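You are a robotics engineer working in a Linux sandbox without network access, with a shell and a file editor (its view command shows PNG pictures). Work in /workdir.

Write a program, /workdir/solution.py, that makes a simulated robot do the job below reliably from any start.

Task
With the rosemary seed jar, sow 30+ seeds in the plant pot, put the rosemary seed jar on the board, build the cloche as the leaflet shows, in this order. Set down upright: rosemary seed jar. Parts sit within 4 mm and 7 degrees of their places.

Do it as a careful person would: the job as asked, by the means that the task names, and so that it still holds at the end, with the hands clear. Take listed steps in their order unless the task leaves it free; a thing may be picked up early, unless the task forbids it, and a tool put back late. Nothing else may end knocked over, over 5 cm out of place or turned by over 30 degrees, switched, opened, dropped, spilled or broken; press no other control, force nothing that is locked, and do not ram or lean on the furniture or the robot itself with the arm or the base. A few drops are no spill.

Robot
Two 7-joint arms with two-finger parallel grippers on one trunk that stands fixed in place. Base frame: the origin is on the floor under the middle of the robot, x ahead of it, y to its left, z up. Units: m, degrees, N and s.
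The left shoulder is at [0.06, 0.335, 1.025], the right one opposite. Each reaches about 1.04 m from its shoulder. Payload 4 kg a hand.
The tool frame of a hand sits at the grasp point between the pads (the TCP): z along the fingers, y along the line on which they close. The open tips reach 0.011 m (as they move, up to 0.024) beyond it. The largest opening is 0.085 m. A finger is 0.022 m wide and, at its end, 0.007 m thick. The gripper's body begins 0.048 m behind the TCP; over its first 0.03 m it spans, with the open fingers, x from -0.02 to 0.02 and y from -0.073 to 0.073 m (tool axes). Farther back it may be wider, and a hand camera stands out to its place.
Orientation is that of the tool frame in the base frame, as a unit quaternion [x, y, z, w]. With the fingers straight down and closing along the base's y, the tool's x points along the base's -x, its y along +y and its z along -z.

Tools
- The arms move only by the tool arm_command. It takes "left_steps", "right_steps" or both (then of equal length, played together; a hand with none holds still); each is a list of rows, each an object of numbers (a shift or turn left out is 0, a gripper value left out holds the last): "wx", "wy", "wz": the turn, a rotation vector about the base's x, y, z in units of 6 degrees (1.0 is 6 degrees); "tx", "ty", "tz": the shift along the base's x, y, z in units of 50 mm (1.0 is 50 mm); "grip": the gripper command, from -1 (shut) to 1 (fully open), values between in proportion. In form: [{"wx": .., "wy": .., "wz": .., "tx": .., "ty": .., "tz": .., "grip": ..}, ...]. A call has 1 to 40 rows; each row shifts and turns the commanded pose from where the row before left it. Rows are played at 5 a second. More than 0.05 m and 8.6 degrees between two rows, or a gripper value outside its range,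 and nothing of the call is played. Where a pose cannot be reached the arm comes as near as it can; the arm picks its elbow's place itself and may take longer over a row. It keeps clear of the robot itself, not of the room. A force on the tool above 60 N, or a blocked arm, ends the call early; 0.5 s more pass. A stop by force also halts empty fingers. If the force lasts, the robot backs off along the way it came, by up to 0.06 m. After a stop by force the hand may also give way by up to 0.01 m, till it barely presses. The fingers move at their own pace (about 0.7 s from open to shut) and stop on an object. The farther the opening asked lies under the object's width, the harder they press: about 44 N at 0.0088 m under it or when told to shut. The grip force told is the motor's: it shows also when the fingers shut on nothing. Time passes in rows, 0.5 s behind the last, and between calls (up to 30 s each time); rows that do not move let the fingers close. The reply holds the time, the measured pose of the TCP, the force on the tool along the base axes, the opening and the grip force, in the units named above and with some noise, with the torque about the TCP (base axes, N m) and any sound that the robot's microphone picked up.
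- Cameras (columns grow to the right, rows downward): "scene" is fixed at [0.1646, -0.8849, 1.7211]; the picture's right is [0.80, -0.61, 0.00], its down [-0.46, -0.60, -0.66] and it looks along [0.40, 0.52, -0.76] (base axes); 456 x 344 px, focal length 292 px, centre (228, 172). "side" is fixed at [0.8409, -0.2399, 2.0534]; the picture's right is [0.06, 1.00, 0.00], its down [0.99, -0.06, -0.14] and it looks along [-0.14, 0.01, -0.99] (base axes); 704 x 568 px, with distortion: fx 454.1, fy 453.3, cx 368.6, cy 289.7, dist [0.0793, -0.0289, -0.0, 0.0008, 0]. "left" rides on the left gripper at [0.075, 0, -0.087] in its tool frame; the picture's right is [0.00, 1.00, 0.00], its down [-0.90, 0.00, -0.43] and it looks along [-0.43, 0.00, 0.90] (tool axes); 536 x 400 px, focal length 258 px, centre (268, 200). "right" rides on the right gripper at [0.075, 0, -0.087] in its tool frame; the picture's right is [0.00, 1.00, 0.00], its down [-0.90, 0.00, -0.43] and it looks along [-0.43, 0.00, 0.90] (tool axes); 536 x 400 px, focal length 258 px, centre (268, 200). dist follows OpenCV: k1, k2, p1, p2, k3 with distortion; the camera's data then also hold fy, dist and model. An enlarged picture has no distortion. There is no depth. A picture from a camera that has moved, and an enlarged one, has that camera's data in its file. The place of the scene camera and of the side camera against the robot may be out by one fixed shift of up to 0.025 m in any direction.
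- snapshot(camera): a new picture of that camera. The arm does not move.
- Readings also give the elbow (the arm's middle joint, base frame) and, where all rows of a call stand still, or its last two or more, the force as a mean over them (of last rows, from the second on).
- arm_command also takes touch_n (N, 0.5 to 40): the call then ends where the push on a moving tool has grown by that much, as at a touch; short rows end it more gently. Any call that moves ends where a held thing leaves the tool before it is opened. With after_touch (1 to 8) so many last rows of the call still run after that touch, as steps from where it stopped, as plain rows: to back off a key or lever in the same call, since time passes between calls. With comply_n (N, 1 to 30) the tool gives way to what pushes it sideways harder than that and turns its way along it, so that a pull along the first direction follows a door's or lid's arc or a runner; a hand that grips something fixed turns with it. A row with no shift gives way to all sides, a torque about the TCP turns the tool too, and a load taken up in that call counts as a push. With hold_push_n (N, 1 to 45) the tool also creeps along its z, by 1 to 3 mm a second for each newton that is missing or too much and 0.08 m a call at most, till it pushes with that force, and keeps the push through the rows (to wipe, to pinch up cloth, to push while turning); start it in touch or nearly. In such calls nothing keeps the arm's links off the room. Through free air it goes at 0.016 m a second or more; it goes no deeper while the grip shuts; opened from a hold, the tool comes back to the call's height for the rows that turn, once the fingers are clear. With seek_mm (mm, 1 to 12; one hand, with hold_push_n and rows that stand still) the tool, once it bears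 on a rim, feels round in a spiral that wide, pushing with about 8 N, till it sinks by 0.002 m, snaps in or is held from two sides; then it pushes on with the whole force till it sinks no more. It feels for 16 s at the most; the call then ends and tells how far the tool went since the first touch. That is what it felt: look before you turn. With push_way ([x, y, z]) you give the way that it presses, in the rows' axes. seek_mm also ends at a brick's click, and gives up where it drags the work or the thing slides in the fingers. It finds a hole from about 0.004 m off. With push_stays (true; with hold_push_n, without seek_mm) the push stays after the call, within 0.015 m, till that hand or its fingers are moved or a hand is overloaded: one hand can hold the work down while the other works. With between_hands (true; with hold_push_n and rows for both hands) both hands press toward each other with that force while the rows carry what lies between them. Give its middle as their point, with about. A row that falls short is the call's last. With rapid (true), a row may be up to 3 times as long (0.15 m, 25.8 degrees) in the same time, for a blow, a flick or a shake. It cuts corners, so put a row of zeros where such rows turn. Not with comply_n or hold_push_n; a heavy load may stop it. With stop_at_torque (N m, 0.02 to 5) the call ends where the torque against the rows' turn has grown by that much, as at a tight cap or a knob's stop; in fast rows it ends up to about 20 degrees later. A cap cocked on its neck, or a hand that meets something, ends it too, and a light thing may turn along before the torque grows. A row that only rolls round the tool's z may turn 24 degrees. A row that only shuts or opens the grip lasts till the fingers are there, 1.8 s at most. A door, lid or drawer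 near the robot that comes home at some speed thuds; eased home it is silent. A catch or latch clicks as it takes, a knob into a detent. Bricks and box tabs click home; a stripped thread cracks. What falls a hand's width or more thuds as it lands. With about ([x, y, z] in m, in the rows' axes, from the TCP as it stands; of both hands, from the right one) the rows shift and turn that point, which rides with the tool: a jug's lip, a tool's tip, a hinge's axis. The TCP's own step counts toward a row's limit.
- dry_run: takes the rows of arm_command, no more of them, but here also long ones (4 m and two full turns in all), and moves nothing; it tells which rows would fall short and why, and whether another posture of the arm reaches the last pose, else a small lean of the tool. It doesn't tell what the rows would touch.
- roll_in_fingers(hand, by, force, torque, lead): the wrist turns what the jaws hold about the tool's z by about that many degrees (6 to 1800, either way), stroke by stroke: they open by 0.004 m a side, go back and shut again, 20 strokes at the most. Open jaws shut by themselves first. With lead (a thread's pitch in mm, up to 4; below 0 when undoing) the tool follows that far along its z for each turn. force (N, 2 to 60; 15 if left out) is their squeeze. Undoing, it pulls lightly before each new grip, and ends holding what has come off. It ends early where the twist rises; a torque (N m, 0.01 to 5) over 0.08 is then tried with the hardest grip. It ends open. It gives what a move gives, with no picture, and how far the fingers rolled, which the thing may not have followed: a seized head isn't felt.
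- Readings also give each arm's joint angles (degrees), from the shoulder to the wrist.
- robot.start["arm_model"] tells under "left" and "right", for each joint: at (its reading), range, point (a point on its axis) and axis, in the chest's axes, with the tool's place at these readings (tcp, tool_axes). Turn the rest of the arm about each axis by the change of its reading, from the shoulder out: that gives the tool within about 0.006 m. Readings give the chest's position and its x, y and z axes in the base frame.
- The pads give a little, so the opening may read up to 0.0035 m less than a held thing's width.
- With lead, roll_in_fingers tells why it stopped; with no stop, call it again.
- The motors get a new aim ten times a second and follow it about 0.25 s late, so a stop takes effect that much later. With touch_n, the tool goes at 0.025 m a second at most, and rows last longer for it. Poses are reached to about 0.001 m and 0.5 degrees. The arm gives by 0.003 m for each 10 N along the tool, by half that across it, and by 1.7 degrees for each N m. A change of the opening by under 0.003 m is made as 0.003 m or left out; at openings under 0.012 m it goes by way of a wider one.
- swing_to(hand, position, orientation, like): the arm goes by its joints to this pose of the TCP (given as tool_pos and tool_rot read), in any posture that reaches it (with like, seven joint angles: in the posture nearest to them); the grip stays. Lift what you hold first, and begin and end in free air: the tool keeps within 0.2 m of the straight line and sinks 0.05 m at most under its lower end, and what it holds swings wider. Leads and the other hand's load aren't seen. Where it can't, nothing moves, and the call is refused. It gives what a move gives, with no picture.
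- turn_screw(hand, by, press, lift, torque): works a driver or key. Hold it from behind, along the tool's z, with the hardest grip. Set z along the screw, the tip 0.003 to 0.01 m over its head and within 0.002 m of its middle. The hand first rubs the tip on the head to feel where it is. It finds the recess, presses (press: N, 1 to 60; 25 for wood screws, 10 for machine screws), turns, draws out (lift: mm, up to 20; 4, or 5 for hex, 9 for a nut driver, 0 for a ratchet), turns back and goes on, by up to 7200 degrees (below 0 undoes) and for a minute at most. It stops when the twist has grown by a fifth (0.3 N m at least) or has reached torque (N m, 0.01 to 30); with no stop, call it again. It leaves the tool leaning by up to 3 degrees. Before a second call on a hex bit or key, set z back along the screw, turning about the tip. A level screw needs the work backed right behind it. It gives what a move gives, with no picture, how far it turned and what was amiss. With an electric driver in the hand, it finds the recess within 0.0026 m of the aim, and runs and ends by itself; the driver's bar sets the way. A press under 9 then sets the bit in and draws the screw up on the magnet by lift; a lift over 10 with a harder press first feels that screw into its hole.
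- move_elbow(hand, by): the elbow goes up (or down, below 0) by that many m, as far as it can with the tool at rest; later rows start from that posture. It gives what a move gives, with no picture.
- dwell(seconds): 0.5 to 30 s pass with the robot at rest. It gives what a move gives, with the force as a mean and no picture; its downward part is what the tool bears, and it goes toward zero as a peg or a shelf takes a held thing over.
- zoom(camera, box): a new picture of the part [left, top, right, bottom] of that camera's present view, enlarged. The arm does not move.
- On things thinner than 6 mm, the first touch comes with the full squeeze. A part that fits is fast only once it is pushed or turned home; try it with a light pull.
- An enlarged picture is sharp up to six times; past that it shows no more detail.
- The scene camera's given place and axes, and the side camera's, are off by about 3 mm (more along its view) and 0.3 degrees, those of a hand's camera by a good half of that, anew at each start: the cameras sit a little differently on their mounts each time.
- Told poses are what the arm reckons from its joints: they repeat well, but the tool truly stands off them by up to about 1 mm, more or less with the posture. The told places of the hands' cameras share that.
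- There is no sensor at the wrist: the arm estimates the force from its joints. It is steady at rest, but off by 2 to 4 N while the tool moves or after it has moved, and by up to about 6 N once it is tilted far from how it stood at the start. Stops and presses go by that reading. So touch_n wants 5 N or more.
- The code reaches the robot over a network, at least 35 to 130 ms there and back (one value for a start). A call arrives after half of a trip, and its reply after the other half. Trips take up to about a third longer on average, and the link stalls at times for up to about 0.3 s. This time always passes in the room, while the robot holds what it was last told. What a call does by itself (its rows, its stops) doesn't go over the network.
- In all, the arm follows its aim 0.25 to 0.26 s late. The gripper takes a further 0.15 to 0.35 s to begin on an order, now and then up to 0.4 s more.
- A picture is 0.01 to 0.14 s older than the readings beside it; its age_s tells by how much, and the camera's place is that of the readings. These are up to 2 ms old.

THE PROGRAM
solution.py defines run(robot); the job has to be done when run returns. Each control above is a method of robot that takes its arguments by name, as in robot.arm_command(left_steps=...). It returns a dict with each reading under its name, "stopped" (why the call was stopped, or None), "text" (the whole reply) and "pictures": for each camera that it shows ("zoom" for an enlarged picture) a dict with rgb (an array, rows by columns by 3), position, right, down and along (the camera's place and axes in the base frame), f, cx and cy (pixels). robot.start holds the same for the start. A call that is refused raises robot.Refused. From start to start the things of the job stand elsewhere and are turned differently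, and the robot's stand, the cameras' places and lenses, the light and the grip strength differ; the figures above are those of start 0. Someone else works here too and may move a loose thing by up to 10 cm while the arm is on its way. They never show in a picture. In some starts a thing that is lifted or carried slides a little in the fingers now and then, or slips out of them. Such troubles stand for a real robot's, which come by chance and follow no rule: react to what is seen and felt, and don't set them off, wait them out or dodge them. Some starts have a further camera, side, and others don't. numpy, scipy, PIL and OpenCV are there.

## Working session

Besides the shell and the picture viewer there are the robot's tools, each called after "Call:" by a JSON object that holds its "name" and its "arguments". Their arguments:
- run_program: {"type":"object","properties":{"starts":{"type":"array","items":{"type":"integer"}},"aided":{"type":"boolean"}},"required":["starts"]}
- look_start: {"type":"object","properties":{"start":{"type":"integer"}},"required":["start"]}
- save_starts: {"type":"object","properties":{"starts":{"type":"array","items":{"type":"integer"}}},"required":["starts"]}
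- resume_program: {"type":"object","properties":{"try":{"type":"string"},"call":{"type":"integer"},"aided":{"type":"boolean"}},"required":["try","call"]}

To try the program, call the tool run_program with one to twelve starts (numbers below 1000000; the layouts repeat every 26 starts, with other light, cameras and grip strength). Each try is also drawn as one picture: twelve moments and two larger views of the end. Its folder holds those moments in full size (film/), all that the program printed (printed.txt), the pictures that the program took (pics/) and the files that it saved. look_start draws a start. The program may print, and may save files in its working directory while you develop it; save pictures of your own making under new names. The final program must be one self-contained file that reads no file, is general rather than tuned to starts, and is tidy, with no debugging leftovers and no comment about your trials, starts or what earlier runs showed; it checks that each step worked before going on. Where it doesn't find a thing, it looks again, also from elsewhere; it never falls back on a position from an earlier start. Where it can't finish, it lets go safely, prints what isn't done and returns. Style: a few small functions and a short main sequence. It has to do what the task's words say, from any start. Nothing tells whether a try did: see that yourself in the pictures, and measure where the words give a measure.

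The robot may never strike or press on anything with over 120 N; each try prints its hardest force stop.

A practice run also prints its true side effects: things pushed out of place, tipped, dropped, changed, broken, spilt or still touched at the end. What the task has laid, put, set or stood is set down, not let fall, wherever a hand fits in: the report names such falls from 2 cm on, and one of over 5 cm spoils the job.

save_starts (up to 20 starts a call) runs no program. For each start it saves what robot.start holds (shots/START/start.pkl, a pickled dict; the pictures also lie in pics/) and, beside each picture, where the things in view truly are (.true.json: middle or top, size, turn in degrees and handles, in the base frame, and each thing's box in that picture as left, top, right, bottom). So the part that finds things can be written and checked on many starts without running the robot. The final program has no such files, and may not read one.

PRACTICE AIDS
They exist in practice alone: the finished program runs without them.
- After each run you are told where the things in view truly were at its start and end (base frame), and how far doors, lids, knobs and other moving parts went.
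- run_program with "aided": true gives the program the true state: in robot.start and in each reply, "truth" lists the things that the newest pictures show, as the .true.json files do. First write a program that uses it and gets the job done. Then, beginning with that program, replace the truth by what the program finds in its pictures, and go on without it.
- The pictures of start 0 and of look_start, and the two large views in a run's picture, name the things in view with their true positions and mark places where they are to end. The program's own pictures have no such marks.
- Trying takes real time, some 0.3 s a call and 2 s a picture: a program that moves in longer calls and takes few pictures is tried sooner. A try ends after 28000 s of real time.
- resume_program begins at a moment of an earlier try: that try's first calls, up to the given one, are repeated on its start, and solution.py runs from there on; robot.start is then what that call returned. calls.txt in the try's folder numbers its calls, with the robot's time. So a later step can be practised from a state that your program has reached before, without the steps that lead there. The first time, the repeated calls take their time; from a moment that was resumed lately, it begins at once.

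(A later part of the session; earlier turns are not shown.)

Call:
{"name": "run_program", "arguments": {"starts": [103,104,105,106,107,108,109,110,111,112,113,114], "aided": false}}

```text
start 103: the program ran to its end; ended at 517 s after 266 calls; force stops 0; side effects: none; picture: runs/046_start103/film.png
truly, at the start (base frame, m): rosemary seed jar middle [0.733, 0.283, 0.843], turned -94.0 degrees; plant pot middle [0.899, -0.053, 0.846], turned 93.0 degrees; board top [0.653, -0.102, 0.808], turned 95.0 degrees; cloche dish middle [0.653, -0.102, 0.826], turned 95.0 degrees; plant stake middle [0.716, -0.335, 0.869], turned 95.0 degrees; stem thermometer middle [0.629, -0.343, 0.869], turned 94.0 degrees; clear dome middle [0.637, 0.092, 0.901], turned 95.0 degrees; vent plug middle [0.615, -0.256, 0.82], turned 95.0 degrees; cloche board middle [0.653, -0.102, 0.804], turned 95.0 degrees; stake holder middle [0.671, -0.336, 0.823], turned 95.0 degrees
truly, at the end (base frame, m): rosemary seed jar middle [0.683, -0.249, 0.851], turned -129.0 degrees; plant pot middle [0.652, -0.1, 0.878], turned 106.0 degrees; board top [0.653, -0.102, 0.808], turned 95.0 degrees; cloche dish middle [0.653, -0.102, 0.826], turned 95.0 degrees; plant stake middle [0.657, -0.16, 0.872], turned 95.0 degrees; stem thermometer middle [0.651, -0.041, 0.872], turned 139.0 degrees; clear dome middle [0.654, -0.102, 0.908], turned 83.0 degrees; vent plug middle [0.655, -0.102, 1.001], turned 83.0 degrees; cloche board middle [0.653, -0.102, 0.804], turned 95.0 degrees; stake holder middle [0.672, -0.336, 0.823], turned 95.0 degrees
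truly, parts that move: seed drawer slides from 0 (shut) to 300 (open) mm: 0 at the start, 0 to 0 on the way, 0 at the end; kitchen scale tare button slides from 0 (shut) to 2 (open) mm: -0 at the start, -0 to -0 on the way, -0 at the end; label drawer slides from 0 (shut) to 300 (open) mm: 0 at the start, 0 to 0 on the way, 0 at the end; mister nozzle turns from 0 (shut) to 90 (open) degrees: 90 at the start, 90 to 90 on the way, 90 at the end; mister trigger turns from 0 (shut) to 20 (open) degrees: -0 at the start, -0 to -0 on the way, -0 at the end; cloth drawer slides from 0 (shut) to 300 (open) mm: 0 at the start, 0 to 0 on the way, 0 at the end
Setback: the dome is not where it was.
Done: the seeds are sown, the jar is on the board and the cloche is built.

start 104: the program ran to its end; ended at 562 s after 292 calls; force stops 0; side effects: none; picture: runs/046_start104/film.png
truly, at the start (base frame, m): rosemary seed jar middle [0.697, 0.279, 0.843], turned -76.0 degrees; plant pot middle [0.924, -0.106, 0.846], turned 79.0 degrees; board top [0.656, -0.09, 0.808], turned -92.0 degrees; cloche dish middle [0.656, -0.09, 0.826], turned -92.0 degrees; plant stake middle [0.618, 0.144, 0.869], turned -92.0 degrees; stem thermometer middle [0.711, 0.146, 0.869], turned -92.0 degrees; clear dome middle [0.65, -0.285, 0.901], turned -92.0 degrees; vent plug middle [0.711, 0.058, 0.82], turned -92.0 degrees; cloche board middle [0.656, -0.09, 0.804], turned -92.0 degrees; stake holder middle [0.663, 0.144, 0.823], turned -92.0 degrees
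truly, at the end (base frame, m): rosemary seed jar middle [0.6, 0.047, 0.851], turned -100.0 degrees; plant pot middle [0.655, -0.09, 0.878], turned 78.0 degrees; board top [0.656, -0.091, 0.808], turned -92.0 degrees; cloche dish middle [0.657, -0.091, 0.826], turned -92.0 degrees; plant stake middle [0.658, -0.032, 0.872], turned -92.0 degrees; stem thermometer middle [0.656, -0.153, 0.872], turned -138.0 degrees; clear dome middle [0.658, -0.091, 0.908], turned -69.0 degrees; vent plug middle [0.659, -0.092, 1.001], turned -103.0 degrees; cloche board middle [0.656, -0.091, 0.804], turned -92.0 degrees; stake holder middle [0.664, 0.144, 0.823], turned -92.0 degrees
truly, parts that move: seed drawer slides from 0 (shut) to 300 (open) mm: 0 at the start, 0 to 0 on the way, 0 at the end; label drawer slides from 0 (shut) to 300 (open) mm: 0 at the start, 0 to 0 on the way, 0 at the end; mister nozzle turns from 0 (shut) to 90 (open) degrees: 90 at the start, 90 to 90 on the way, 90 at the end; mister trigger turns from 0 (shut) to 20 (open) degrees: -0 at the start, -0 to -0 on the way, -0 at the end
Setback: the stake has slipped.
Done: the seeds are sown, the jar is on the board and the cloche is built.

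start 105: the program ran to its end; ended at 473 s after 252 calls; force stops 0; side effects: none; picture: runs/046_start105/film.png
truly, at the start (base frame, m): rosemary seed jar middle [0.695, 0.283, 0.843], turned -87.0 degrees; plant pot middle [0.911, 0.024, 0.846], turned 121.0 degrees; board top [0.668, -0.043, 0.808], turned -90.0 degrees; cloche dish middle [0.668, -0.043, 0.826], turned -90.0 degrees; plant stake middle [0.621, 0.19, 0.869], turned -90.0 degrees; stem thermometer middle [0.714, 0.195, 0.869], turned -89.0 degrees; clear dome middle [0.67, -0.237, 0.901], turned -90.0 degrees; vent plug middle [0.717, 0.108, 0.82], turned -90.0 degrees; stake holder middle [0.666, 0.192, 0.823], turned -90.0 degrees
truly, at the end (base frame, m): rosemary seed jar middle [0.607, 0.106, 0.851], turned 9.0 degrees; plant pot middle [0.667, -0.042, 0.878], turned 135.0 degrees; board top [0.668, -0.043, 0.808], turned -90.0 degrees; cloche dish middle [0.668, -0.043, 0.826], turned -90.0 degrees; plant stake middle [0.668, 0.015, 0.872], turned -90.0 degrees; stem thermometer middle [0.67, -0.104, 0.872], turned -102.0 degrees; clear dome middle [0.669, -0.042, 0.908], turned -89.0 degrees; vent plug middle [0.67, -0.042, 1.001], turned -90.0 degrees; cloche board middle [0.668, -0.043, 0.804], turned -90.0 degrees; stake holder middle [0.666, 0.192, 0.823], turned -89.0 degrees
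truly, parts that move: seed drawer slides from 0 (shut) to 300 (open) mm: 0 at the start, 0 to 0 on the way, 0 at the end; label drawer slides from 0 (shut) to 300 (open) mm: 0 at the start, 0 to 0 on the way, 0 at the end; mister nozzle turns from 0 (shut) to 90 (open) degrees: 90 at the start, 90 to 90 on the way, 90 at the end
Done: the seeds are sown, the jar is on the board and the cloche is built.

start 106: the program ran to its end; ended at 480 s after 263 calls; force stops 0; side effects: none; picture: runs/046_start106/film.png
truly, at the start (base frame, m): rosemary seed jar middle [0.68, 0.309, 0.843], turned -92.0 degrees; plant pot middle [0.893, -0.04, 0.846], turned 154.0 degrees; board top [0.665, -0.085, 0.81], turned 95.0 degrees; cloche dish middle [0.665, -0.085, 0.828], turned 95.0 degrees; plant stake middle [0.73, -0.318, 0.872], turned 95.0 degrees; stem thermometer middle [0.637, -0.325, 0.871], turned 95.0 degrees; clear dome middle [0.647, 0.109, 0.903], turned 95.0 degrees; vent plug middle [0.628, -0.239, 0.822], turned 95.0 degrees; cloche board middle [0.665, -0.085, 0.806], turned 95.0 degrees; stake holder middle [0.685, -0.319, 0.825], turned 95.0 degrees
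truly, at the end (base frame, m): rosemary seed jar middle [0.698, -0.231, 0.853], turned -128.0 degrees; plant pot middle [0.665, -0.084, 0.879], turned 166.0 degrees; board top [0.665, -0.085, 0.81], turned 95.0 degrees; cloche dish middle [0.665, -0.085, 0.828], turned 95.0 degrees; plant stake middle [0.669, -0.143, 0.874], turned 95.0 degrees; stem thermometer middle [0.66, -0.023, 0.874], turned 142.0 degrees; clear dome middle [0.665, -0.084, 0.91], turned 95.0 degrees; vent plug middle [0.664, -0.085, 1.003], turned 95.0 degrees; cloche board middle [0.665, -0.085, 0.806], turned 95.0 degrees; stake holder middle [0.685, -0.32, 0.825], turned 96.0 degrees; plant label middle [0.796, -0.299, 0.804], turned -82.0 degrees
truly, parts that move: seed drawer slides from 0 (shut) to 300 (open) mm: 0 at the start, 0 to 0 on the way, 0 at the end; label drawer slides from 0 (shut) to 300 (open) mm: 0 at the start, 0 to 0 on the way, 0 at the end; mister nozzle turns from 0 (shut) to 90 (open) degrees: 90 at the start, 90 to 90 on the way, 90 at the end; mister trigger turns from 0 (shut) to 20 (open) degrees: -0 at the start, -0 to -0 on the way, -0 at the end; cloth drawer slides from 0 (shut) to 300 (open) mm: 0 at the start, 0 to 0 on the way, 0 at the end; propagator switch turns from -12 (shut) to 12 (open) degrees: -12 at the start, -12 to -12 on the way, -12 at the end
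Done: the seeds are sown, the jar is on the board and the cloche is built.

start 107: the program ran to its end; ended at 772 s after 394 calls; force stops 0; side effects: spilled 6 ml or g; something was spilt; picture: runs/046_start107/film.png
truly, at the start (base frame, m): rosemary seed jar middle [0.65, 0.39, 0.843], turned -87.0 degrees; plant pot middle [0.877, -0.103, 0.846], turned -118.0 degrees; board top [0.616, 0.029, 0.808], turned -91.0 degrees; cloche dish middle [0.616, 0.029, 0.826], turned -91.0 degrees; plant stake middle [0.577, 0.263, 0.869], turned -91.0 degrees; stem thermometer middle [0.67, 0.265, 0.869], turned -91.0 degrees; clear dome middle [0.612, -0.166, 0.901], turned -91.0 degrees; vent plug middle [0.67, 0.178, 0.82], turned -91.0 degrees; cloche leaflet middle [0.619, -0.483, 0.933], turned -91.0 degrees; stake holder middle [0.622, 0.264, 0.823], turned -91.0 degrees; cloche board middle [0.616, 0.029, 0.804], turned -91.0 degrees; wooden dibber middle [0.785, 0.351, 0.813], turned 82.0 degrees
truly, at the end (base frame, m): rosemary seed jar middle [0.601, 0.198, 0.851], turned 12.0 degrees; plant pot middle [0.601, 0.034, 0.878], turned -121.0 degrees; board top [0.617, 0.029, 0.808], turned -91.0 degrees; cloche dish middle [0.602, 0.031, 0.826], turned -95.0 degrees; plant stake middle [0.606, 0.091, 0.872], turned -95.0 degrees; stem thermometer middle [0.595, -0.03, 0.872], turned -98.0 degrees; clear dome middle [0.602, 0.031, 0.908], turned -55.0 degrees; vent plug middle [0.603, 0.031, 1.001], turned -104.0 degrees; cloche board middle [0.617, 0.029, 0.804], turned -91.0 degrees; stake holder middle [0.622, 0.264, 0.823], turned -91.0 degrees
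truly, parts that move: seed drawer slides from 0 (shut) to 300 (open) mm: 0 at the start, 0 to 0 on the way, 0 at the end; kitchen scale tare button slides from 0 (shut) to 2 (open) mm: -0 at the start, -0 to -0 on the way, -0 at the end; mister nozzle turns from 0 (shut) to 90 (open) degrees: 90 at the start, 90 to 90 on the way, 90 at the end; mister trigger turns from 0 (shut) to 20 (open) degrees: -0 at the start, -0 to -0 on the way, -0 at the end; label drawer slides from 0 (shut) to 300 (open) mm: 0 at the start, 0 to 0 on the way, 0 at the end
Setback: the pot caught on something.
Setback: the pot caught on something.
Done: the seeds are sown, the jar is on the board and the cloche is built.

start 108: the program ran to its end; ended at 539 s after 286 calls; force stops 0; side effects: none; picture: runs/046_start108/film.png
truly, at the start (base frame, m): rosemary seed jar middle [0.681, 0.268, 0.843], turned -84.0 degrees; plant pot middle [0.86, -0.174, 0.846], turned -76.0 degrees; board top [0.617, -0.075, 0.808], turned -90.0 degrees; cloche dish middle [0.617, -0.075, 0.826], turned -90.0 degrees; plant stake middle [0.571, 0.157, 0.869], turned -90.0 degrees; stem thermometer middle [0.664, 0.163, 0.869], turned -90.0 degrees; clear dome middle [0.618, -0.27, 0.901], turned -90.0 degrees; vent plug middle [0.666, 0.075, 0.82], turned -90.0 degrees; stake holder middle [0.616, 0.16, 0.823], turned -90.0 degrees; cloche board middle [0.617, -0.075, 0.804], turned -90.0 degrees
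truly, at the end (base frame, m): rosemary seed jar middle [0.556, 0.064, 0.851], turned -82.0 degrees; plant pot middle [0.616, -0.074, 0.878], turned -51.0 degrees; board top [0.617, -0.075, 0.808], turned -90.0 degrees; cloche dish middle [0.618, -0.075, 0.826], turned -90.0 degrees; plant stake middle [0.617, -0.017, 0.872], turned -90.0 degrees; stem thermometer middle [0.615, -0.136, 0.872], turned -135.0 degrees; clear dome middle [0.618, -0.075, 0.908], turned -50.0 degrees; vent plug middle [0.619, -0.075, 1.001], turned -78.0 degrees; cloche board middle [0.617, -0.075, 0.804], turned -90.0 degrees; stake holder middle [0.616, 0.16, 0.823], turned -90.0 degrees
truly, parts that move: seed drawer slides from 0 (shut) to 300 (open) mm: 0 at the start, 0 to 0 on the way, 0 at the end; kitchen scale tare button slides from 0 (shut) to 2 (open) mm: -0 at the start, -0 to -0 on the way, -0 at the end; mister nozzle turns from 0 (shut) to 90 (open) degrees: 90 at the start, 90 to 90 on the way, 90 at the end; mister trigger turns from 0 (shut) to 20 (open) degrees: -0 at the start, -0 to -0 on the way, -0 at the end; label drawer slides from 0 (shut) to 300 (open) mm: 0 at the start, 0 to 0 on the way, 0 at the end
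Setback: the jar has slipped.
Done: the seeds are sown, the jar is on the board and the cloche is built.

start 109: the program ran to its end; ended at 504 s after 277 calls; force stops 0; side effects: none; picture: runs/046_start109/film.png
truly, at the start (base frame, m): rosemary seed jar middle [0.673, 0.323, 0.843], turned -82.0 degrees; plant pot middle [0.883, -0.199, 0.846], turned 139.0 degrees; board top [0.653, -0.031, 0.808], turned -91.0 degrees; cloche dish middle [0.653, -0.031, 0.826], turned -91.0 degrees; plant stake middle [0.613, 0.202, 0.869], turned -91.0 degrees; stem thermometer middle [0.705, 0.205, 0.869], turned -91.0 degrees; clear dome middle [0.649, -0.226, 0.901], turned -91.0 degrees; vent plug middle [0.706, 0.118, 0.82], turned -91.0 degrees; cloche leaflet middle [0.665, -0.656, 0.933], turned -88.0 degrees; stake holder middle [0.658, 0.204, 0.823], turned -91.0 degrees
truly, at the end (base frame, m): rosemary seed jar middle [0.597, 0.09, 0.851], turned -118.0 degrees; plant pot middle [0.653, -0.03, 0.878], turned -173.0 degrees; board top [0.653, -0.031, 0.808], turned -91.0 degrees; cloche dish middle [0.653, -0.031, 0.826], turned -91.0 degrees; plant stake middle [0.654, 0.027, 0.872], turned -91.0 degrees; stem thermometer middle [0.651, -0.093, 0.872], turned -138.0 degrees; clear dome middle [0.655, -0.032, 0.908], turned -91.0 degrees; vent plug middle [0.655, -0.032, 1.001], turned -79.0 degrees; cloche board middle [0.653, -0.031, 0.804], turned -91.0 degrees; stake holder middle [0.658, 0.204, 0.823], turned -91.0 degrees
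truly, parts that move: seed drawer slides from 0 (shut) to 300 (open) mm: 0 at the start, 0 to 0 on the way, 0 at the end; label drawer slides from 0 (shut) to 300 (open) mm: 0 at the start, 0 to 0 on the way, 0 at the end; mister nozzle turns from 0 (shut) to 90 (open) degrees: 90 at the start, 90 to 90 on the way, 90 at the end; mister trigger turns from 0 (shut) to 20 (open) degrees: -0 at the start, -0 to -0 on the way, -0 at the end; propagator switch turns from -12 (shut) to 12 (open) degrees: -12 at the start, -12 to -12 on the way, -12 at the end; cloth drawer slides from 0 (shut) to 300 (open) mm: 0 at the start, 0 to 0 on the way, 0 at the end
Done: the seeds are sown, the jar is on the board and the cloche is built.

start 110: the program ran to its end; ended at 467 s after 256 calls; force stops 0; side effects: none; picture: runs/046_start110/film.png
truly, at the start (base frame, m): rosemary seed jar middle [0.628, 0.308, 0.843], turned -78.0 degrees; plant pot middle [0.841, -0.066, 0.846], turned -82.0 degrees; board top [0.612, -0.05, 0.808], turned -90.0 degrees; cloche dish middle [0.612, -0.05, 0.826], turned -90.0 degrees; plant stake middle [0.565, 0.183, 0.869], turned -90.0 degrees; stem thermometer middle [0.657, 0.188, 0.869], turned -89.0 degrees; clear dome middle [0.613, -0.245, 0.901], turned -90.0 degrees; vent plug middle [0.66, 0.101, 0.82], turned -90.0 degrees; stake holder middle [0.61, 0.185, 0.823], turned -90.0 degrees; cloche board middle [0.612, -0.05, 0.804], turned -90.0 degrees; wooden dibber middle [0.785, 0.251, 0.813], turned 82.0 degrees
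truly, at the end (base frame, m): rosemary seed jar middle [0.552, 0.084, 0.851], turned -102.0 degrees; plant pot middle [0.612, -0.052, 0.878], turned -59.0 degrees; board top [0.612, -0.05, 0.808], turned -90.0 degrees; cloche dish middle [0.612, -0.05, 0.826], turned -90.0 degrees; plant stake middle [0.612, 0.009, 0.872], turned -90.0 degrees; stem thermometer middle [0.616, -0.109, 0.872], turned -90.0 degrees; clear dome middle [0.613, -0.049, 0.908], turned -53.0 degrees; vent plug middle [0.613, -0.049, 1.001], turned -77.0 degrees; cloche board middle [0.612, -0.05, 0.804], turned -90.0 degrees; stake holder middle [0.61, 0.185, 0.823], turned -90.0 degrees
truly, parts that move: seed drawer slides from 0 (shut) to 300 (open) mm: 0 at the start, 0 to 0 on the way, 0 at the end; label drawer slides from 0 (shut) to 300 (open) mm: 0 at the start, 0 to 0 on the way, 0 at the end; mister nozzle turns from 0 (shut) to 90 (open) degrees: 90 at the start, 90 to 90 on the way, 90 at the end; mister trigger turns from 0 (shut) to 20 (open) degrees: -0 at the start, -0 to -0 on the way, -0 at the end
Done: the seeds are sown, the jar is on the board and the cloche is built.

start 111: the program ran to its end; ended at 679 s after 356 calls; force stops 0; side effects: none; picture: runs/046_start111/film.png
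truly, at the start (base frame, m): rosemary seed jar middle [0.605, 0.307, 0.843], turned -77.0 degrees; plant pot middle [0.84, -0.025, 0.846], turned 120.0 degrees; board top [0.559, -0.049, 0.808], turned -89.0 degrees; cloche dish middle [0.559, -0.049, 0.826], turned -89.0 degrees; plant stake middle [0.51, 0.183, 0.869], turned -89.0 degrees; stem thermometer middle [0.603, 0.189, 0.869], turned -89.0 degrees; clear dome middle [0.563, -0.244, 0.901], turned -89.0 degrees; vent plug middle [0.607, 0.102, 0.82], turned -89.0 degrees; cloche board middle [0.559, -0.049, 0.804], turned -89.0 degrees; stake holder middle [0.555, 0.186, 0.823], turned -89.0 degrees; label drawer middle [0.621, -0.05, 0.689], slid to 0.0 (shut 0.0, open 0.3); plant label middle [0.745, -0.35, 0.804], turned -80.0 degrees
truly, at the end (base frame, m): rosemary seed jar middle [0.495, 0.099, 0.851], turned 15.0 degrees; plant pot middle [0.558, -0.051, 0.878], turned 128.0 degrees; board top [0.559, -0.049, 0.808], turned -89.0 degrees; cloche dish middle [0.56, -0.049, 0.826], turned -89.0 degrees; plant stake middle [0.558, 0.008, 0.872], turned -89.0 degrees; stem thermometer middle [0.561, -0.112, 0.872], turned -135.0 degrees; clear dome middle [0.56, -0.05, 0.908], turned -65.0 degrees; vent plug middle [0.561, -0.051, 1.001], turned -101.0 degrees; cloche board middle [0.559, -0.049, 0.804], turned -89.0 degrees; stake holder middle [0.555, 0.186, 0.823], turned -89.0 degrees; cloche leaflet middle [0.563, -0.631, 0.933], turned -87.0 degrees
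truly, parts that move: label drawer slides from 0 (shut) to 300 (open) mm: 0 at the start, 0 to 0 on the way, 0 at the end; seed drawer slides from 0 (shut) to 300 (open) mm: 0 at the start, 0 to 0 on the way, 0 at the end; kitchen scale tare button slides from 0 (shut) to 2 (open) mm: -0 at the start, -0 to -0 on the way, -0 at the end; mister nozzle turns from 0 (shut) to 90 (open) degrees: 90 at the start, 90 to 90 on the way, 90 at the end; mister trigger turns from 0 (shut) to 20 (open) degrees: -0 at the start, -0 to -0 on the way, -0 at the end
Setback: the dish was moved.
Setback: the dish was moved.
Done: the seeds are sown, the jar is on the board and the cloche is built.

start 112: the program ran to its end; ended at 589 s after 310 calls; force stops 0; side effects: none; picture: runs/046_start112/film.png
truly, at the start (base frame, m): rosemary seed jar middle [0.658, 0.361, 0.843], turned -92.0 degrees; plant pot middle [0.835, -0.105, 0.846], turned 168.0 degrees; board top [0.622, -0.044, 0.808], turned -92.0 degrees; cloche dish middle [0.622, -0.044, 0.826], turned -92.0 degrees; plant stake middle [0.583, 0.19, 0.869], turned -92.0 degrees; stem thermometer middle [0.676, 0.192, 0.869], turned -92.0 degrees; clear dome middle [0.616, -0.239, 0.901], turned -92.0 degrees; vent plug middle [0.676, 0.105, 0.82], turned -92.0 degrees; cloche board middle [0.622, -0.044, 0.804], turned -92.0 degrees; stake holder middle [0.628, 0.191, 0.823], turned -92.0 degrees
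truly, at the end (base frame, m): rosemary seed jar middle [0.565, 0.095, 0.851], turned -128.0 degrees; plant pot middle [0.621, -0.042, 0.878], turned 178.0 degrees; board top [0.622, -0.044, 0.808], turned -92.0 degrees; cloche dish middle [0.622, -0.044, 0.826], turned -92.0 degrees; plant stake middle [0.624, 0.016, 0.872], turned -92.0 degrees; stem thermometer middle [0.62, -0.105, 0.872], turned -106.0 degrees; clear dome middle [0.623, -0.043, 0.908], turned -37.0 degrees; vent plug middle [0.623, -0.044, 1.001], turned -80.0 degrees; cloche board middle [0.622, -0.044, 0.804], turned -92.0 degrees; stake holder middle [0.628, 0.191, 0.823], turned -92.0 degrees
truly, parts that move: seed drawer slides from 0 (shut) to 300 (open) mm: 0 at the start, 0 to 0 on the way, 0 at the end; label drawer slides from 0 (shut) to 300 (open) mm: 0 at the start, 0 to 0 on the way, 0 at the end; kitchen scale tare button slides from 0 (shut) to 2 (open) mm: -0 at the start, -0 to -0 on the way, -0 at the end; mister nozzle turns from 0 (shut) to 90 (open) degrees: 90 at the start, 90 to 90 on the way, 90 at the end; mister trigger turns from 0 (shut) to 20 (open) degrees: -0 at the start, -0 to -0 on the way, -0 at the end
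Setback: the dome is not where it was.
Setback: the dome has slipped.
Done: the seeds are sown, the jar is on the board and the cloche is built.

start 113: the program ran to its end; ended at 467 s after 253 calls; force stops 0; side effects: none; picture: runs/046_start113/film.png
truly, at the start (base frame, m): rosemary seed jar middle [0.669, 0.338, 0.843], turned -96.0 degrees; plant pot middle [0.851, -0.023, 0.846], turned 71.0 degrees; board top [0.626, -0.018, 0.808], turned -90.0 degrees; cloche dish middle [0.626, -0.018, 0.826], turned -90.0 degrees; plant stake middle [0.582, 0.216, 0.869], turned -90.0 degrees; stem thermometer middle [0.675, 0.22, 0.869], turned -90.0 degrees; clear dome middle [0.624, -0.213, 0.901], turned -90.0 degrees; vent plug middle [0.677, 0.132, 0.82], turned -90.0 degrees; cloche board middle [0.626, -0.018, 0.804], turned -90.0 degrees
truly, at the end (base frame, m): rosemary seed jar middle [0.566, 0.127, 0.851], turned -12.0 degrees; plant pot middle [0.624, -0.019, 0.878], turned 82.0 degrees; cloche dish middle [0.626, -0.018, 0.826], turned -90.0 degrees; plant stake middle [0.627, 0.041, 0.872], turned -91.0 degrees; stem thermometer middle [0.625, -0.079, 0.872], turned -106.0 degrees; clear dome middle [0.625, -0.019, 0.908], turned -54.0 degrees; vent plug middle [0.625, -0.019, 1.001], turned -103.0 degrees; cloche board middle [0.626, -0.018, 0.804], turned -90.0 degrees; stake holder middle [0.627, 0.218, 0.823], turned -90.0 degrees
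truly, parts that move: seed drawer slides from 0 (shut) to 300 (open) mm: 0 at the start, 0 to 0 on the way, 0 at the end; kitchen scale tare button slides from 0 (shut) to 2 (open) mm: -0 at the start, -0 to -0 on the way, -0 at the end; label drawer slides from 0 (shut) to 300 (open) mm: 0 at the start, 0 to 0 on the way, 0 at the end; mister nozzle turns from 0 (shut) to 90 (open) degrees: 90 at the start, 90 to 90 on the way, 90 at the end; mister trigger turns from 0 (shut) to 20 (open) degrees: -0 at the start, -0 to -0 on the way, -0 at the end
Done: the seeds are sown, the jar is on the board and the cloche is built.

start 114: the program ran to its end; ended at 491 s after 253 calls; force stops 0; side effects: none; picture: runs/046_start114/film.png
truly, at the start (base frame, m): rosemary seed jar middle [0.641, 0.372, 0.843], turned -77.0 degrees; plant pot middle [0.875, -0.016, 0.846], turned -42.0 degrees; board top [0.633, -0.036, 0.808], turned -90.0 degrees; cloche dish middle [0.633, -0.036, 0.826], turned -90.0 degrees; plant stake middle [0.587, 0.197, 0.869], turned -90.0 degrees; stem thermometer middle [0.68, 0.202, 0.869], turned -90.0 degrees; clear dome middle [0.633, -0.231, 0.901], turned -90.0 degrees; vent plug middle [0.683, 0.114, 0.82], turned -90.0 degrees; cloche board middle [0.633, -0.036, 0.804], turned -90.0 degrees; stake holder middle [0.632, 0.199, 0.823], turned -90.0 degrees
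truly, at the end (base frame, m): rosemary seed jar middle [0.572, 0.099, 0.851], turned -114.0 degrees; plant pot middle [0.631, -0.036, 0.878], turned -30.0 degrees; board top [0.633, -0.036, 0.808], turned -90.0 degrees; cloche dish middle [0.633, -0.036, 0.826], turned -90.0 degrees; plant stake middle [0.633, 0.022, 0.872], turned -90.0 degrees; stem thermometer middle [0.634, -0.097, 0.872], turned -103.0 degrees; clear dome middle [0.635, -0.036, 0.908], turned -54.0 degrees; vent plug middle [0.635, -0.037, 1.001], turned -78.0 degrees; cloche board middle [0.633, -0.036, 0.804], turned -90.0 degrees; stake holder middle [0.632, 0.199, 0.823], turned -90.0 degrees
truly, parts that move: seed drawer slides from 0 (shut) to 300 (open) mm: 0 at the start, 0 to 0 on the way, 0 at the end; label drawer slides from 0 (shut) to 300 (open) mm: 0 at the start, 0 to 0 on the way, 0 at the end; kitchen scale tare button slides from 0 (shut) to 2 (open) mm: -0 at the start, -0 to -0 on the way, -0 at the end; mister nozzle turns from 0 (shut) to 90 (open) degrees: 90 at the start, 90 to 90 on the way, 90 at the end; cloth drawer slides from 0 (shut) to 300 (open) mm: 0 at the start, 0 to 0 on the way, 0 at the end; mister trigger turns from 0 (shut) to 20 (open) degrees: -0 at the start, -0 to -0 on the way, -0 at the end
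Done: the seeds are sown, the jar is on the board and the cloche is built.
```

```bash
cd /workdir; ls runs/046_start107 runs/046_start107/film; ls runs/046_start107/pics | tr '\n' ' '; echo; cat runs/046_start107/printed.txt; sed -n 95,215p runs/046_start107/calls.txt | cut -c1-170
```

```text
runs/046_start107:
calls.txt
film
film.png
pics
printed.txt
solution.py

runs/046_start107/film:
00_0s.png
01_41s.png
02_75s.png
03_106s.png
04_146s.png
05_186s.png
06_255s.png
07_326s.png
08_412s.png
09_523s.png
10_649s.png
11_772s.png
000_left.json 000_left.png 000_right.json 000_right.png 000_scene.json 000_scene.png 000_side.json 000_side.png 006_zoom.json 006_zoom.png 007_zoom.json 007_zoom.png 008_zoom.json 008_zoom.png 009_zoom.json 009_zoom.png 010_zoom.json 010_zoom.png 012_zoom.json 012_zoom.png 013_zoom.json 013_zoom.png 014_zoom.json 014_zoom.png 015_zoom.json 015_zoom.png 016_zoom.json 016_zoom.png 017_zoom.json 017_zoom.png 019_zoom.json 019_zoom.png 020_zoom.json 020_zoom.png 021_zoom.json 021_zoom.png 027_zoom.json 027_zoom.png 029_zoom.json 029_zoom.png 032_zoom.json 032_zoom.png 034_zoom.json 034_zoom.png 036_zoom.json 036_zoom.png 042_zoom.json 042_zoom.png 049_zoom.json 049_zoom.png 056_zoom.json 056_zoom.png 077_zoom.json 077_zoom.png 082_zoom.json 082_zoom.png 088_zoom.json 088_zoom.png 095_zoom.json 095_zoom.png 098_zoom.json 098_zoom.png 102_zoom.json 102_zoom.png 103_zoom.json 103_zoom.png 109_zoom.json 109_zoom.png 111_zoom.json 111_zoom.png 113_zoom.json 113_zoom.png 115_zoom.json 115_zoom.png 117_zoom.json 117_zoom.png 124_zoom.json 124_zoom.png 125_zoom.json 125_zoom.png 127_zoom.json 127_zoom.png 135_zoom.json 135_zoom.png 140_zoom.json 140_zoom.png 141_zoom.json 141_zoom.png 142_zoom.json 142_zoom.png 143_zoom.json 143_zoom.png 144_zoom.json 144_zoom.png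 145_zoom.json 145_zoom.png 146_zoom.json 146_zoom.png 147_zoom.json 147_zoom.png 148_zoom.json 148_zoom.png 149_zoom.json 149_zoom.png 153_zoom.json 153_zoom.png 167_zoom.json 167_zoom.png 168_zoom.json 168_zoom.png 169_zoom.json 169_zoom.png 170_zoom.json 170_zoom.png 171_zoom.json 171_zoom.png 173_zoom.json 173_zoom.png 174_zoom.json 174_zoom.png 177_zoom.json 177_zoom.png 179_zoom.json 179_zoom.png 181_zoom.json 181_zoom.png 184_zoom.json 184_zoom.png 186_zoom.json 186_zoom.png 192_zoom.json 192_zoom.png 194_zoom.json 194_zoom.png 201_zoom.json 201_zoom.png 204_zoom.json 204_zoom.png 205_zoom.json 205_zoom.png 206_zoom.json 206_zoom.png 207_zoom.json 207_zoom.png 208_zoom.json 208_zoom.png 209_zoom.json 209_zoom.png 210_zoom.json 210_zoom.png 211_zoom.json 211_zoom.png 212_zoom.json 212_zoom.png 214_zoom.json 214_zoom.png 219_zoom.json 219_zoom.png 220_zoom.json 220_zoom.png 236_zoom.json 236_zoom.png 237_zoom.json 237_zoom.png 238_zoom.json 238_zoom.png 239_zoom.json 239_zoom.png 240_zoom.json 240_zoom.png 241_zoom.json 241_zoom.png 246_zoom.json 246_zoom.png 248_zoom.json 248_zoom.png 250_zoom.json 250_zoom.png 252_zoom.json 252_zoom.png 254_zoom.json 254_zoom.png 260_zoom.json 260_zoom.png 262_zoom.json 262_zoom.png 269_zoom.json 269_zoom.png 274_zoom.json 274_zoom.png 275_zoom.json 275_zoom.png 276_zoom.json 276_zoom.png 277_zoom.json 277_zoom.png 278_zoom.json 278_zoom.png 279_zoom.json 279_zoom.png 280_zoom.json 280_zoom.png 281_zoom.json 281_zoom.png 282_zoom.json 282_zoom.png 283_zoom.json 283_zoom.png 290_zoom.json 290_zoom.png 294_zoom.json 294_zoom.png 301_zoom.json 301_zoom.png 303_zoom.json 303_zoom.png 305_zoom.json 305_zoom.png 307_zoom.json 307_zoom.png 312_zoom.json 312_zoom.png 316_zoom.json 316_zoom.png 319_zoom.json 319_zoom.png 320_zoom.json 320_zoom.png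 329_zoom.json 329_zoom.png 335_zoom.json 335_zoom.png 337_zoom.json 337_zoom.png 339_zoom.json 339_zoom.png 341_zoom.json 341_zoom.png 346_zoom.json 346_zoom.png 350_zoom.json 350_zoom.png 356_zoom.json 356_zoom.png 357_zoom.json 357_zoom.png 365_zoom.json 365_zoom.png 372_zoom.json 372_zoom.png 374_zoom.json 374_zoom.png 376_zoom.json 376_zoom.png 378_zoom.json 378_zoom.png 383_zoom.json 383_zoom.png 387_zoom.json 387_zoom.png 388_zoom.json 388_zoom.png 402_zoom.json 402_zoom.png 409_zoom.json 409_zoom.png 411_zoom.json 411_zoom.png 413_zoom.json 413_zoom.png 415_zoom.json 415_zoom.png 420_zoom.json 420_zoom.png 424_zoom.json 424_zoom.png 425_zoom.json 425_zoom.png 428_zoom.json 428_zoom.png 437_zoom.json 437_zoom.png 
Setback: the pot caught on something.
Setback: the pot caught on something.
Done: the seeds are sown, the jar is on the board and the cloche is built.
95 194.1 s zoom
96 196.1 s arm_command
97 196.1 s zoom
98 197.2 s arm_command
99 198.5 s arm_command
100 199.8 s dwell
101 202.2 s arm_command
102 203.4 s dwell
103 203.5 s zoom
104 204.0 s zoom
105 205.4 s arm_command
106 205.4 s zoom
107 209.9 s arm_command
108 218.5 s arm_command
109 227.0 s arm_command
110 229.2 s arm_command
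111 229.9 s arm_command
112 229.9 s zoom
113 231.8 s arm_command
114 232.6 s arm_command
115 233.3 s arm_command
116 234.1 s arm_command
117 234.1 s zoom
118 234.6 s zoom
119 234.6 s zoom
120 234.7 s zoom
121 234.7 s zoom
122 235.8 s zoom
123 236.3 s zoom
124 236.9 s zoom
125 237.4 s zoom
126 237.9 s zoom
127 239.4 s arm_command
128 242.7 s arm_command
129 242.7 s zoom
130 246.4 s arm_command
131 254.9 s arm_command
132 263.5 s arm_command
133 265.8 s arm_command
134 268.2 s arm_command
135 273.7 s arm_command
136 274.9 s arm_command
137 277.5 s arm_command
138 280.2 s arm_command
139 283.8 s arm_command
140 287.4 s swing_to
141 287.4 s zoom
142 287.5 s zoom
143 287.5 s zoom
144 287.6 s zoom
145 288.6 s zoom
146 289.1 s zoom
147 290.6 s zoom
148 295.2 s swing_to
149 295.9 s arm_command
150 296.0 s zoom
151 299.8 s arm_command
152 299.8 s zoom
153 302.1 s arm_command
154 302.1 s zoom
155 304.1 s arm_command
156 304.1 s zoom
157 306.1 s arm_command
158 306.1 s zoom
159 307.3 s arm_command
160 308.4 s arm_command
161 309.8 s dwell
162 310.8 s arm_command
163 312.1 s dwell
164 312.1 s zoom
165 313.8 s arm_command
166 313.9 s zoom
167 317.6 s arm_command
168 326.2 s arm_command
169 334.7 s arm_command
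170 337.4 s arm_command
171 338.2 s arm_command
172 338.2 s zoom
173 339.7 s arm_command
174 340.4 s arm_command
175 340.4 s zoom
176 340.9 s zoom
177 340.9 s zoom
178 341.0 s zoom
179 341.0 s zoom
180 342.1 s zoom
181 342.6 s zoom
182 343.0 s zoom
183 343.5 s zoom
184 344.0 s zoom
185 345.4 s arm_command
186 346.1 s arm_command
187 346.9 s arm_command
188 351.4 s arm_command
189 351.5 s zoom
190 352.0 s zoom
191 355.6 s arm_command
192 364.1 s arm_command
193 372.6 s arm_command
194 375.6 s arm_command
195 377.9 s arm_command
196 384.2 s arm_command
197 386.1 s arm_command
198 386.9 s arm_command
199 389.6 s arm_command
200 393.5 s arm_command
201 402.5 s swing_to
202 412.3 s swing_to
203 412.4 s zoom
204 412.4 s zoom
205 412.5 s zoom
206 412.5 s zoom
207 413.7 s zoom
208 414.9 s zoom
209 425.2 s swing_to
210 434.2 s swing_to
211 434.9 s arm_command
212 435.0 s zoom
213 438.8 s arm_command
214 438.8 s zoom
215 441.1 s arm_command
```

View /workdir/runs/046_start107/film.png

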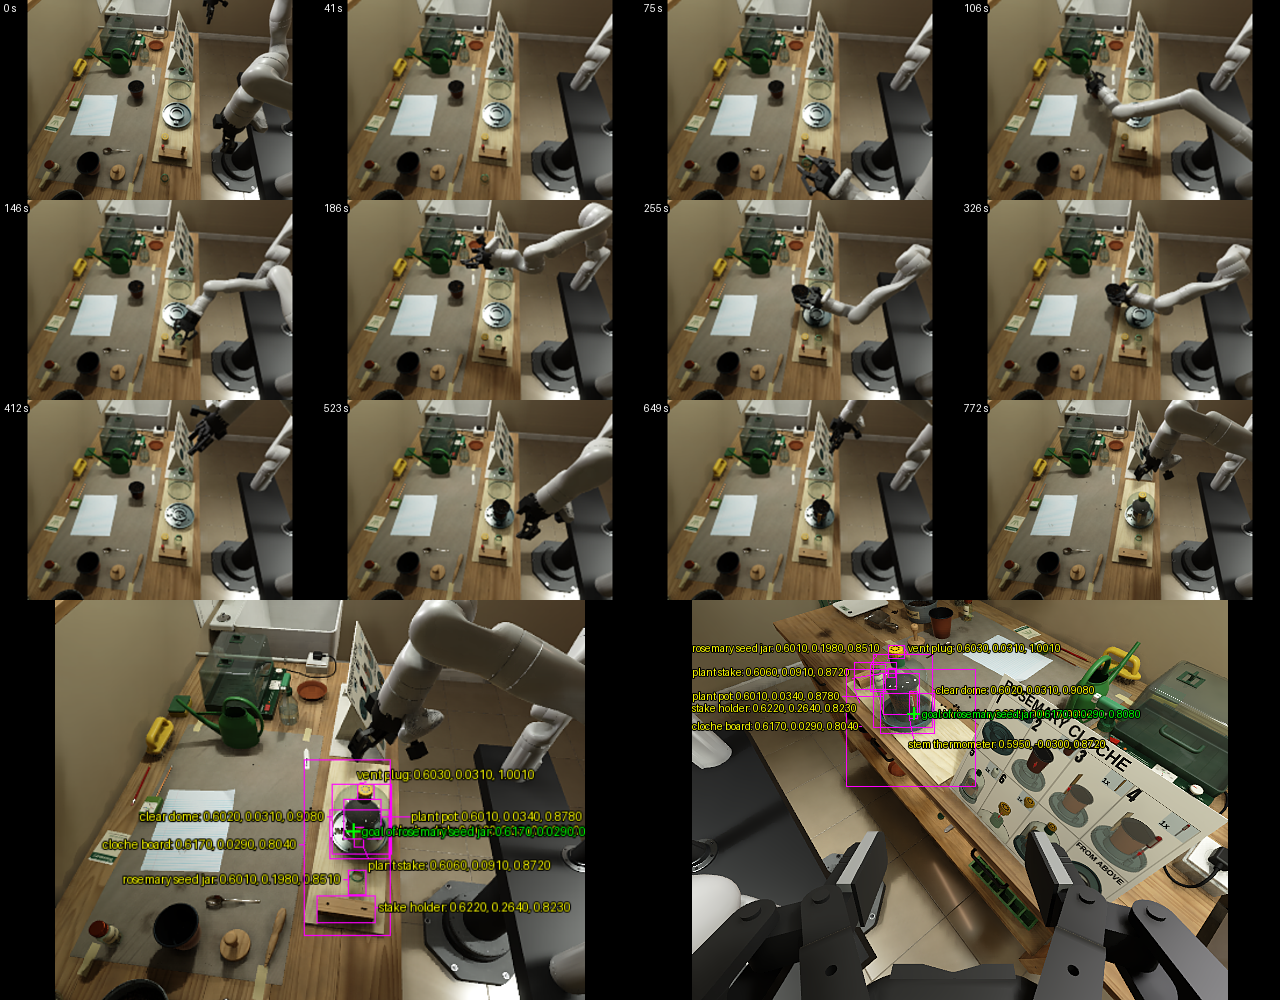

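```bash
cd /workdir; cat src/y_dev.py; cat w/show.py; cat w/ed.py
```

```text
# ======================= development hooks
import pickle, time, builtins, traceback
NAMES={'rosemary seed jar':'jar','plant pot':'pot','cloche dish':'dish','plant stake':'stake','stem thermometer':'thermometer','clear dome':'dome','vent plug':'plug','stake holder':'holder','cloche leaflet':'leaflet','cloche board':'board'}
D=dict(n=0,T={},last={},t=0,pic=None,score=0,calls=0,bench=None,rel=None)
def log(*a):
    with open('log.txt','a') as f: builtins.print(f"{D['t']:5.0f} c{D['calls']}",*a,file=f)
def print(*a): log('PRINT',*a); builtins.print(*a)
def mm(v): return '['+' '.join('%.1f'%(1000*x) for x in v)+']'
class Spy:
    def __init__(s,r): s.r=r; s.start=r.start; s.Refused=r.Refused
    def __getattr__(s,k):
        def call(**a):
            D['calls']+=1
            try: r=getattr(s.r,k)(**a)
            except s.r.Refused as e: log('REFUSED',k,e); raise
            D['t']=r.get('t',D['t'])
            if k=='zoom':
                D['pic']=r['pictures']['zoom']; D['T']={NAMES[t['name']]:t for t in r.get('truth') or [] if t['name'] in NAMES and 'centre' in t}
                held=[a.load.name for a in D['bench'].arms if a.load] if D['bench'] else []
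                for t in r.get('truth') or []:
                    if 'centre' not in t: continue
                    n=NAMES.get(t['name'],t['name']); o=D['last'].get(n)
                    if n not in held and o and np.linalg.norm(np.subtract(t['centre'],o['centre']))>0.0025: log('MOVED',n,mm(np.subtract(t['centre'],o['centre'])),'yaw',t['yaw']-o['yaw'],'tilt',t['tilt'])
                    D['last'][n]=None if n in held else t
            elif r['stopped'] or 'out of reach' in r['text'] or any(w in r['text'] for w in ('sound','heard','thud','click')):
                h='left' if 'left_steps' in a or a.get('hand')=='left' else 'right'
                extra=[l[:90] for l in r['text'].split('\n') if not l.startswith(('head pan','t:','left_','right_','chest','left joints','right joints','truth','stopped'))]
                log('stop:',str(r['stopped'])[:60],'F',r[h+'_wrist_force'],'w',r[h+'_width'],extra)
            return r
        return call
_fit=fit
def fit(view,look,pose,reach,gain=0.0):
    p=_fit(view,look._replace(least=np.array([[-9.0]])),pose,reach,gain); s=match(view,look,p[None])[0]
    D['fit']=(p,s@look.weights,s,pose); return p if (s[:look.least.shape[1]]>=look.least).all(1).any() else None
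def truth_for(name,pose):
    T=D['T']; ax=turns(pose).apply(Z); base=name.replace('held ','').replace(' under glass','').replace(' from near','').replace(' from afar','')
    if name.endswith('socket') and 'dish' in T:
        d=T['dish']; return pose[:3]-np.r_[d['centre'][:2],d['foot_top_z'][0]+SOCKET_TOP]-SOCKET_RADIUS*heading(d['yaw'])*(1 if name[0]=='t' else -1),d
    if name=='sockets': base='dish'
    if name=='board' and 'board' not in T: base='dish'
    if base not in T: return None,None
    t=T[base]; h=(t['foot_top_z'][1]-t['foot_top_z'][0])/2
    return np.r_[(pose[:3]+h*ax-t['centre'])[:2],pose[2]-t['foot_top_z'][name=='board' and base=='board']],t
_measure=Camera.measure
def measure(self,name,foot,reach,yaw=0.0,axis=Z,squash=0.0,gain=0.0):
    D['fit']=None; r=_measure(self,name,foot,reach,yaw,axis,squash,gain); arm=self.arm
    if D['fit'] is None: log('  see',name,'out of view'); return r
    p,s,o,guess=D['fit']; e,t=truth_for(name,p); D['n']+=1; tag='%03d_%s'%(D['n'],name.replace(' ','-'))
    held=bool(arm.load and arm.load.name==name.replace('held ',''))
    cv2.imwrite(tag+'.png',D['pic']['rgb'][:,:,::-1])
    pickle.dump(dict({k:v for k,v in D['pic'].items() if k!='rgb'},name=name,eye=self.eye,guess=guess,reach=reach,pose=p,score=s,outline=o[0],shares=o,truth=D['T'],err=e,held=held,tcp=arm.pos,quat=arm.rot.as_quat(),ok=r is not None,ctx=D.get('ctx'),load=arm.load and arm.load.name),open(tag+'.pkl','wb'))
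    x=''
    if e is not None:
        x='err '+mm(e)
        if not LOOKS[name].round and 'pot' not in name: x+=' dyaw %.1f'%((p[5]-t['yaw']+90)%180-90)
        if name=='pot' and p[6]: x+=' squash %.3f'%p[6]
        if name=='thermometer': x+=' tilt %.1f/%s'%(np.hypot(*p[3:5]),t['tilt'])
        if held: x+=' tilt %.1f/%s'%(np.hypot(*p[3:5]),t['tilt'])
    log('  see' if r is not None else '  NOT',tag,' '.join('%.2f'%x for x in o[:2]),'d',mm(p[:3]-guess[:3]),x,'w %.1f f %.1f'%(1000*arm.read('width'),arm.read('finger_force')) if held else '')
    return r
Camera.measure=measure
_whole=Camera.whole
def whole(self):
    v=_whole(self); D['n']+=1; tag='%03d_whole'%D['n']; cv2.imwrite(tag+'.png',v.rgb[:,:,::-1].astype(np.uint8))
    pickle.dump(dict(name='whole',eye=v.eye,f=v.f,cx=v.centre[0]+0.5,cy=v.centre[1]+0.5,right=v.axes[0],down=v.axes[1],along=v.axes[2],truth=D['T']),open(tag+'.pkl','wb')); return v
Camera.whole=whole
def traced(f,show=None):
    def g(*a,**k):
        old=D.get('ctx'); D['ctx']=f.__name__
        try: r=f(*a,**k)
        finally: D['ctx']=old
        if show: log(f.__name__,show(r,*a))
        return r
    return g
_send=Arm.send
def send(self,rows,**o):
    a=self.aim; r=_send(self,rows,**o)
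    if not r and self.aim is not a: log('REBASE',mm(self.pos-a[0]),'%.1f'%np.degrees((self.rot*a[1].inv()).magnitude()),np.degrees(self.joints).round().tolist())
    return r
Arm.send=send
def desc(r):
    e=r.as_euler('ZYZ',degrees=True); return f'y{e[0]:.0f} l{180-e[1]:.0f}'
_best=best_way
def best_way(arm,legs,swing):
    r=_best(arm,legs,swing); D.setdefault('costs',[]).append(arm.hand[0]+'%.0f'%r[0]); return r
begin=traced(begin,lambda r,*a:(r[0].hand,desc(r[1][0][1]),D.pop('costs')))
bring_over=traced(bring_over,lambda r,b,arm,*a:(desc(arm.rot),D.pop('costs')))
lower=traced(lower,lambda r,arm,h,*a:(r,'foot %.4f aim %.4f'%(arm.foot[2],h),arm.read('wrist_force').tolist()))
count_seeds=traced(count_seeds,lambda r,*a:'%.0f'%r)
sits=traced(sits,lambda r,b,arm,n:(n,bool(r)))
search,close_in,inspect=traced(search),traced(close_in),traced(inspect)
watch=traced(watch)
_Bench=Bench
def Bench(robot):
    D['bench']=_Bench(robot); return D['bench']
_run=run
def run(robot):
    try: _run(Spy(robot))
    except Exception: print('EXC',traceback.format_exc()[-900:])
    L=D['last']
    if L.get('dish'):
        d=L['dish']; c=np.array(d['centre'])
        for n,u in(('pot',0),('stake',-1),('thermometer',1),('dome',0),('plug',0)):
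            if L.get(n): log('END',n,mm((L[n]['centre']-c-u*SOCKET_RADIUS*heading(d['yaw']))[:2]),'z %.0f'%(1000*(L[n]['foot_top_z'][0]-d['foot_top_z'][0]-SEATS[n][1]-DISH_FLOOR*(n=='plug'))),'tilt',L[n]['tilt'])
exec(open('/workdir/w/eye.py').read())
ims=[]; size=int(sys.argv[2])
for a in sys.argv[3:]:
    run,n=a.split('/'); r,s=run.split('s')
    for c in recs('*',f'{r}_start{s}',False):
        if c['tag'].split('/')[1].startswith(n):
            c['rgb']=cv2.imread('/workdir/runs/'+c['tag'].replace('_s','_start',1)+'.png')[:,:,::-1]
            v=view(c); im=cv2.resize((255*(v.rgb[:,:,::-1]/255)**0.8).astype(np.uint8),None,fx=size/v.rgb.shape[1],fy=size/v.rgb.shape[1],interpolation=cv2.INTER_AREA)
            if c['name'] in LOOKS:
                for p in px(v,LOOKS[c['name']],c['pose'])*size/v.rgb.shape[1]: cv2.circle(im,(int(p[0]*4),int(p[1]*4)),4,(255,0,255),-1,cv2.LINE_AA,2)
            cv2.putText(im,c['tag'][4:],(3,14),0,0.45,(0,255,255),1); ims.append(im)
mont(ims,'/workdir/w/o.png',int(sys.argv[1]))
def sub(f,a,b,n=1):
    s=open(f).read(); assert s.count(a)>=1,(f,a); open(f,'w').write(s.replace(a,b) if n==0 else s.replace(a,b,n))
def between(f,a,b,new):
    s=open(f).read(); i=s.index(a); j=s.index(b,i) if b else len(s); open(f,'w').write(s[:i]+new+s[j:])
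A,B,C,Dd,E,Yd=['/workdir/src/'+x for x in 'a_base.py b_arm.py c_eyes.py d_paths.py e_steps.py y_dev.py'.split()]
```

```bash
cd /workdir; cat > w/pm.py <<'E'
import sys,cv2,numpy as np
# python w/pm.py RUNDIR COLS SIZE n n n
d,cols,size=sys.argv[1],int(sys.argv[2]),int(sys.argv[3]); ims=[]
for n in sys.argv[4:]:
    im=cv2.imread(f'/workdir/runs/{d}/pics/{int(n):03d}_zoom.png'); im=(255*(im/255)**0.8).astype(np.uint8)
    im=cv2.resize(im,(size,size*3//4),interpolation=cv2.INTER_AREA); cv2.putText(im,n,(3,14),0,0.5,(0,255,255),1); ims.append(im)
while len(ims)%cols: ims.append(0*ims[0])
cv2.imwrite('/workdir/w/o.png',np.vstack([np.hstack(ims[i:i+cols]) for i in range(0,len(ims),cols)]))
E
python w/pm.py 046_start107 4 380 115 117 124 125 127 135 140 145 146 147 148 149 153 173 174 184 192 194 201 204 209 210 219 220
```

```text
(no output)
```

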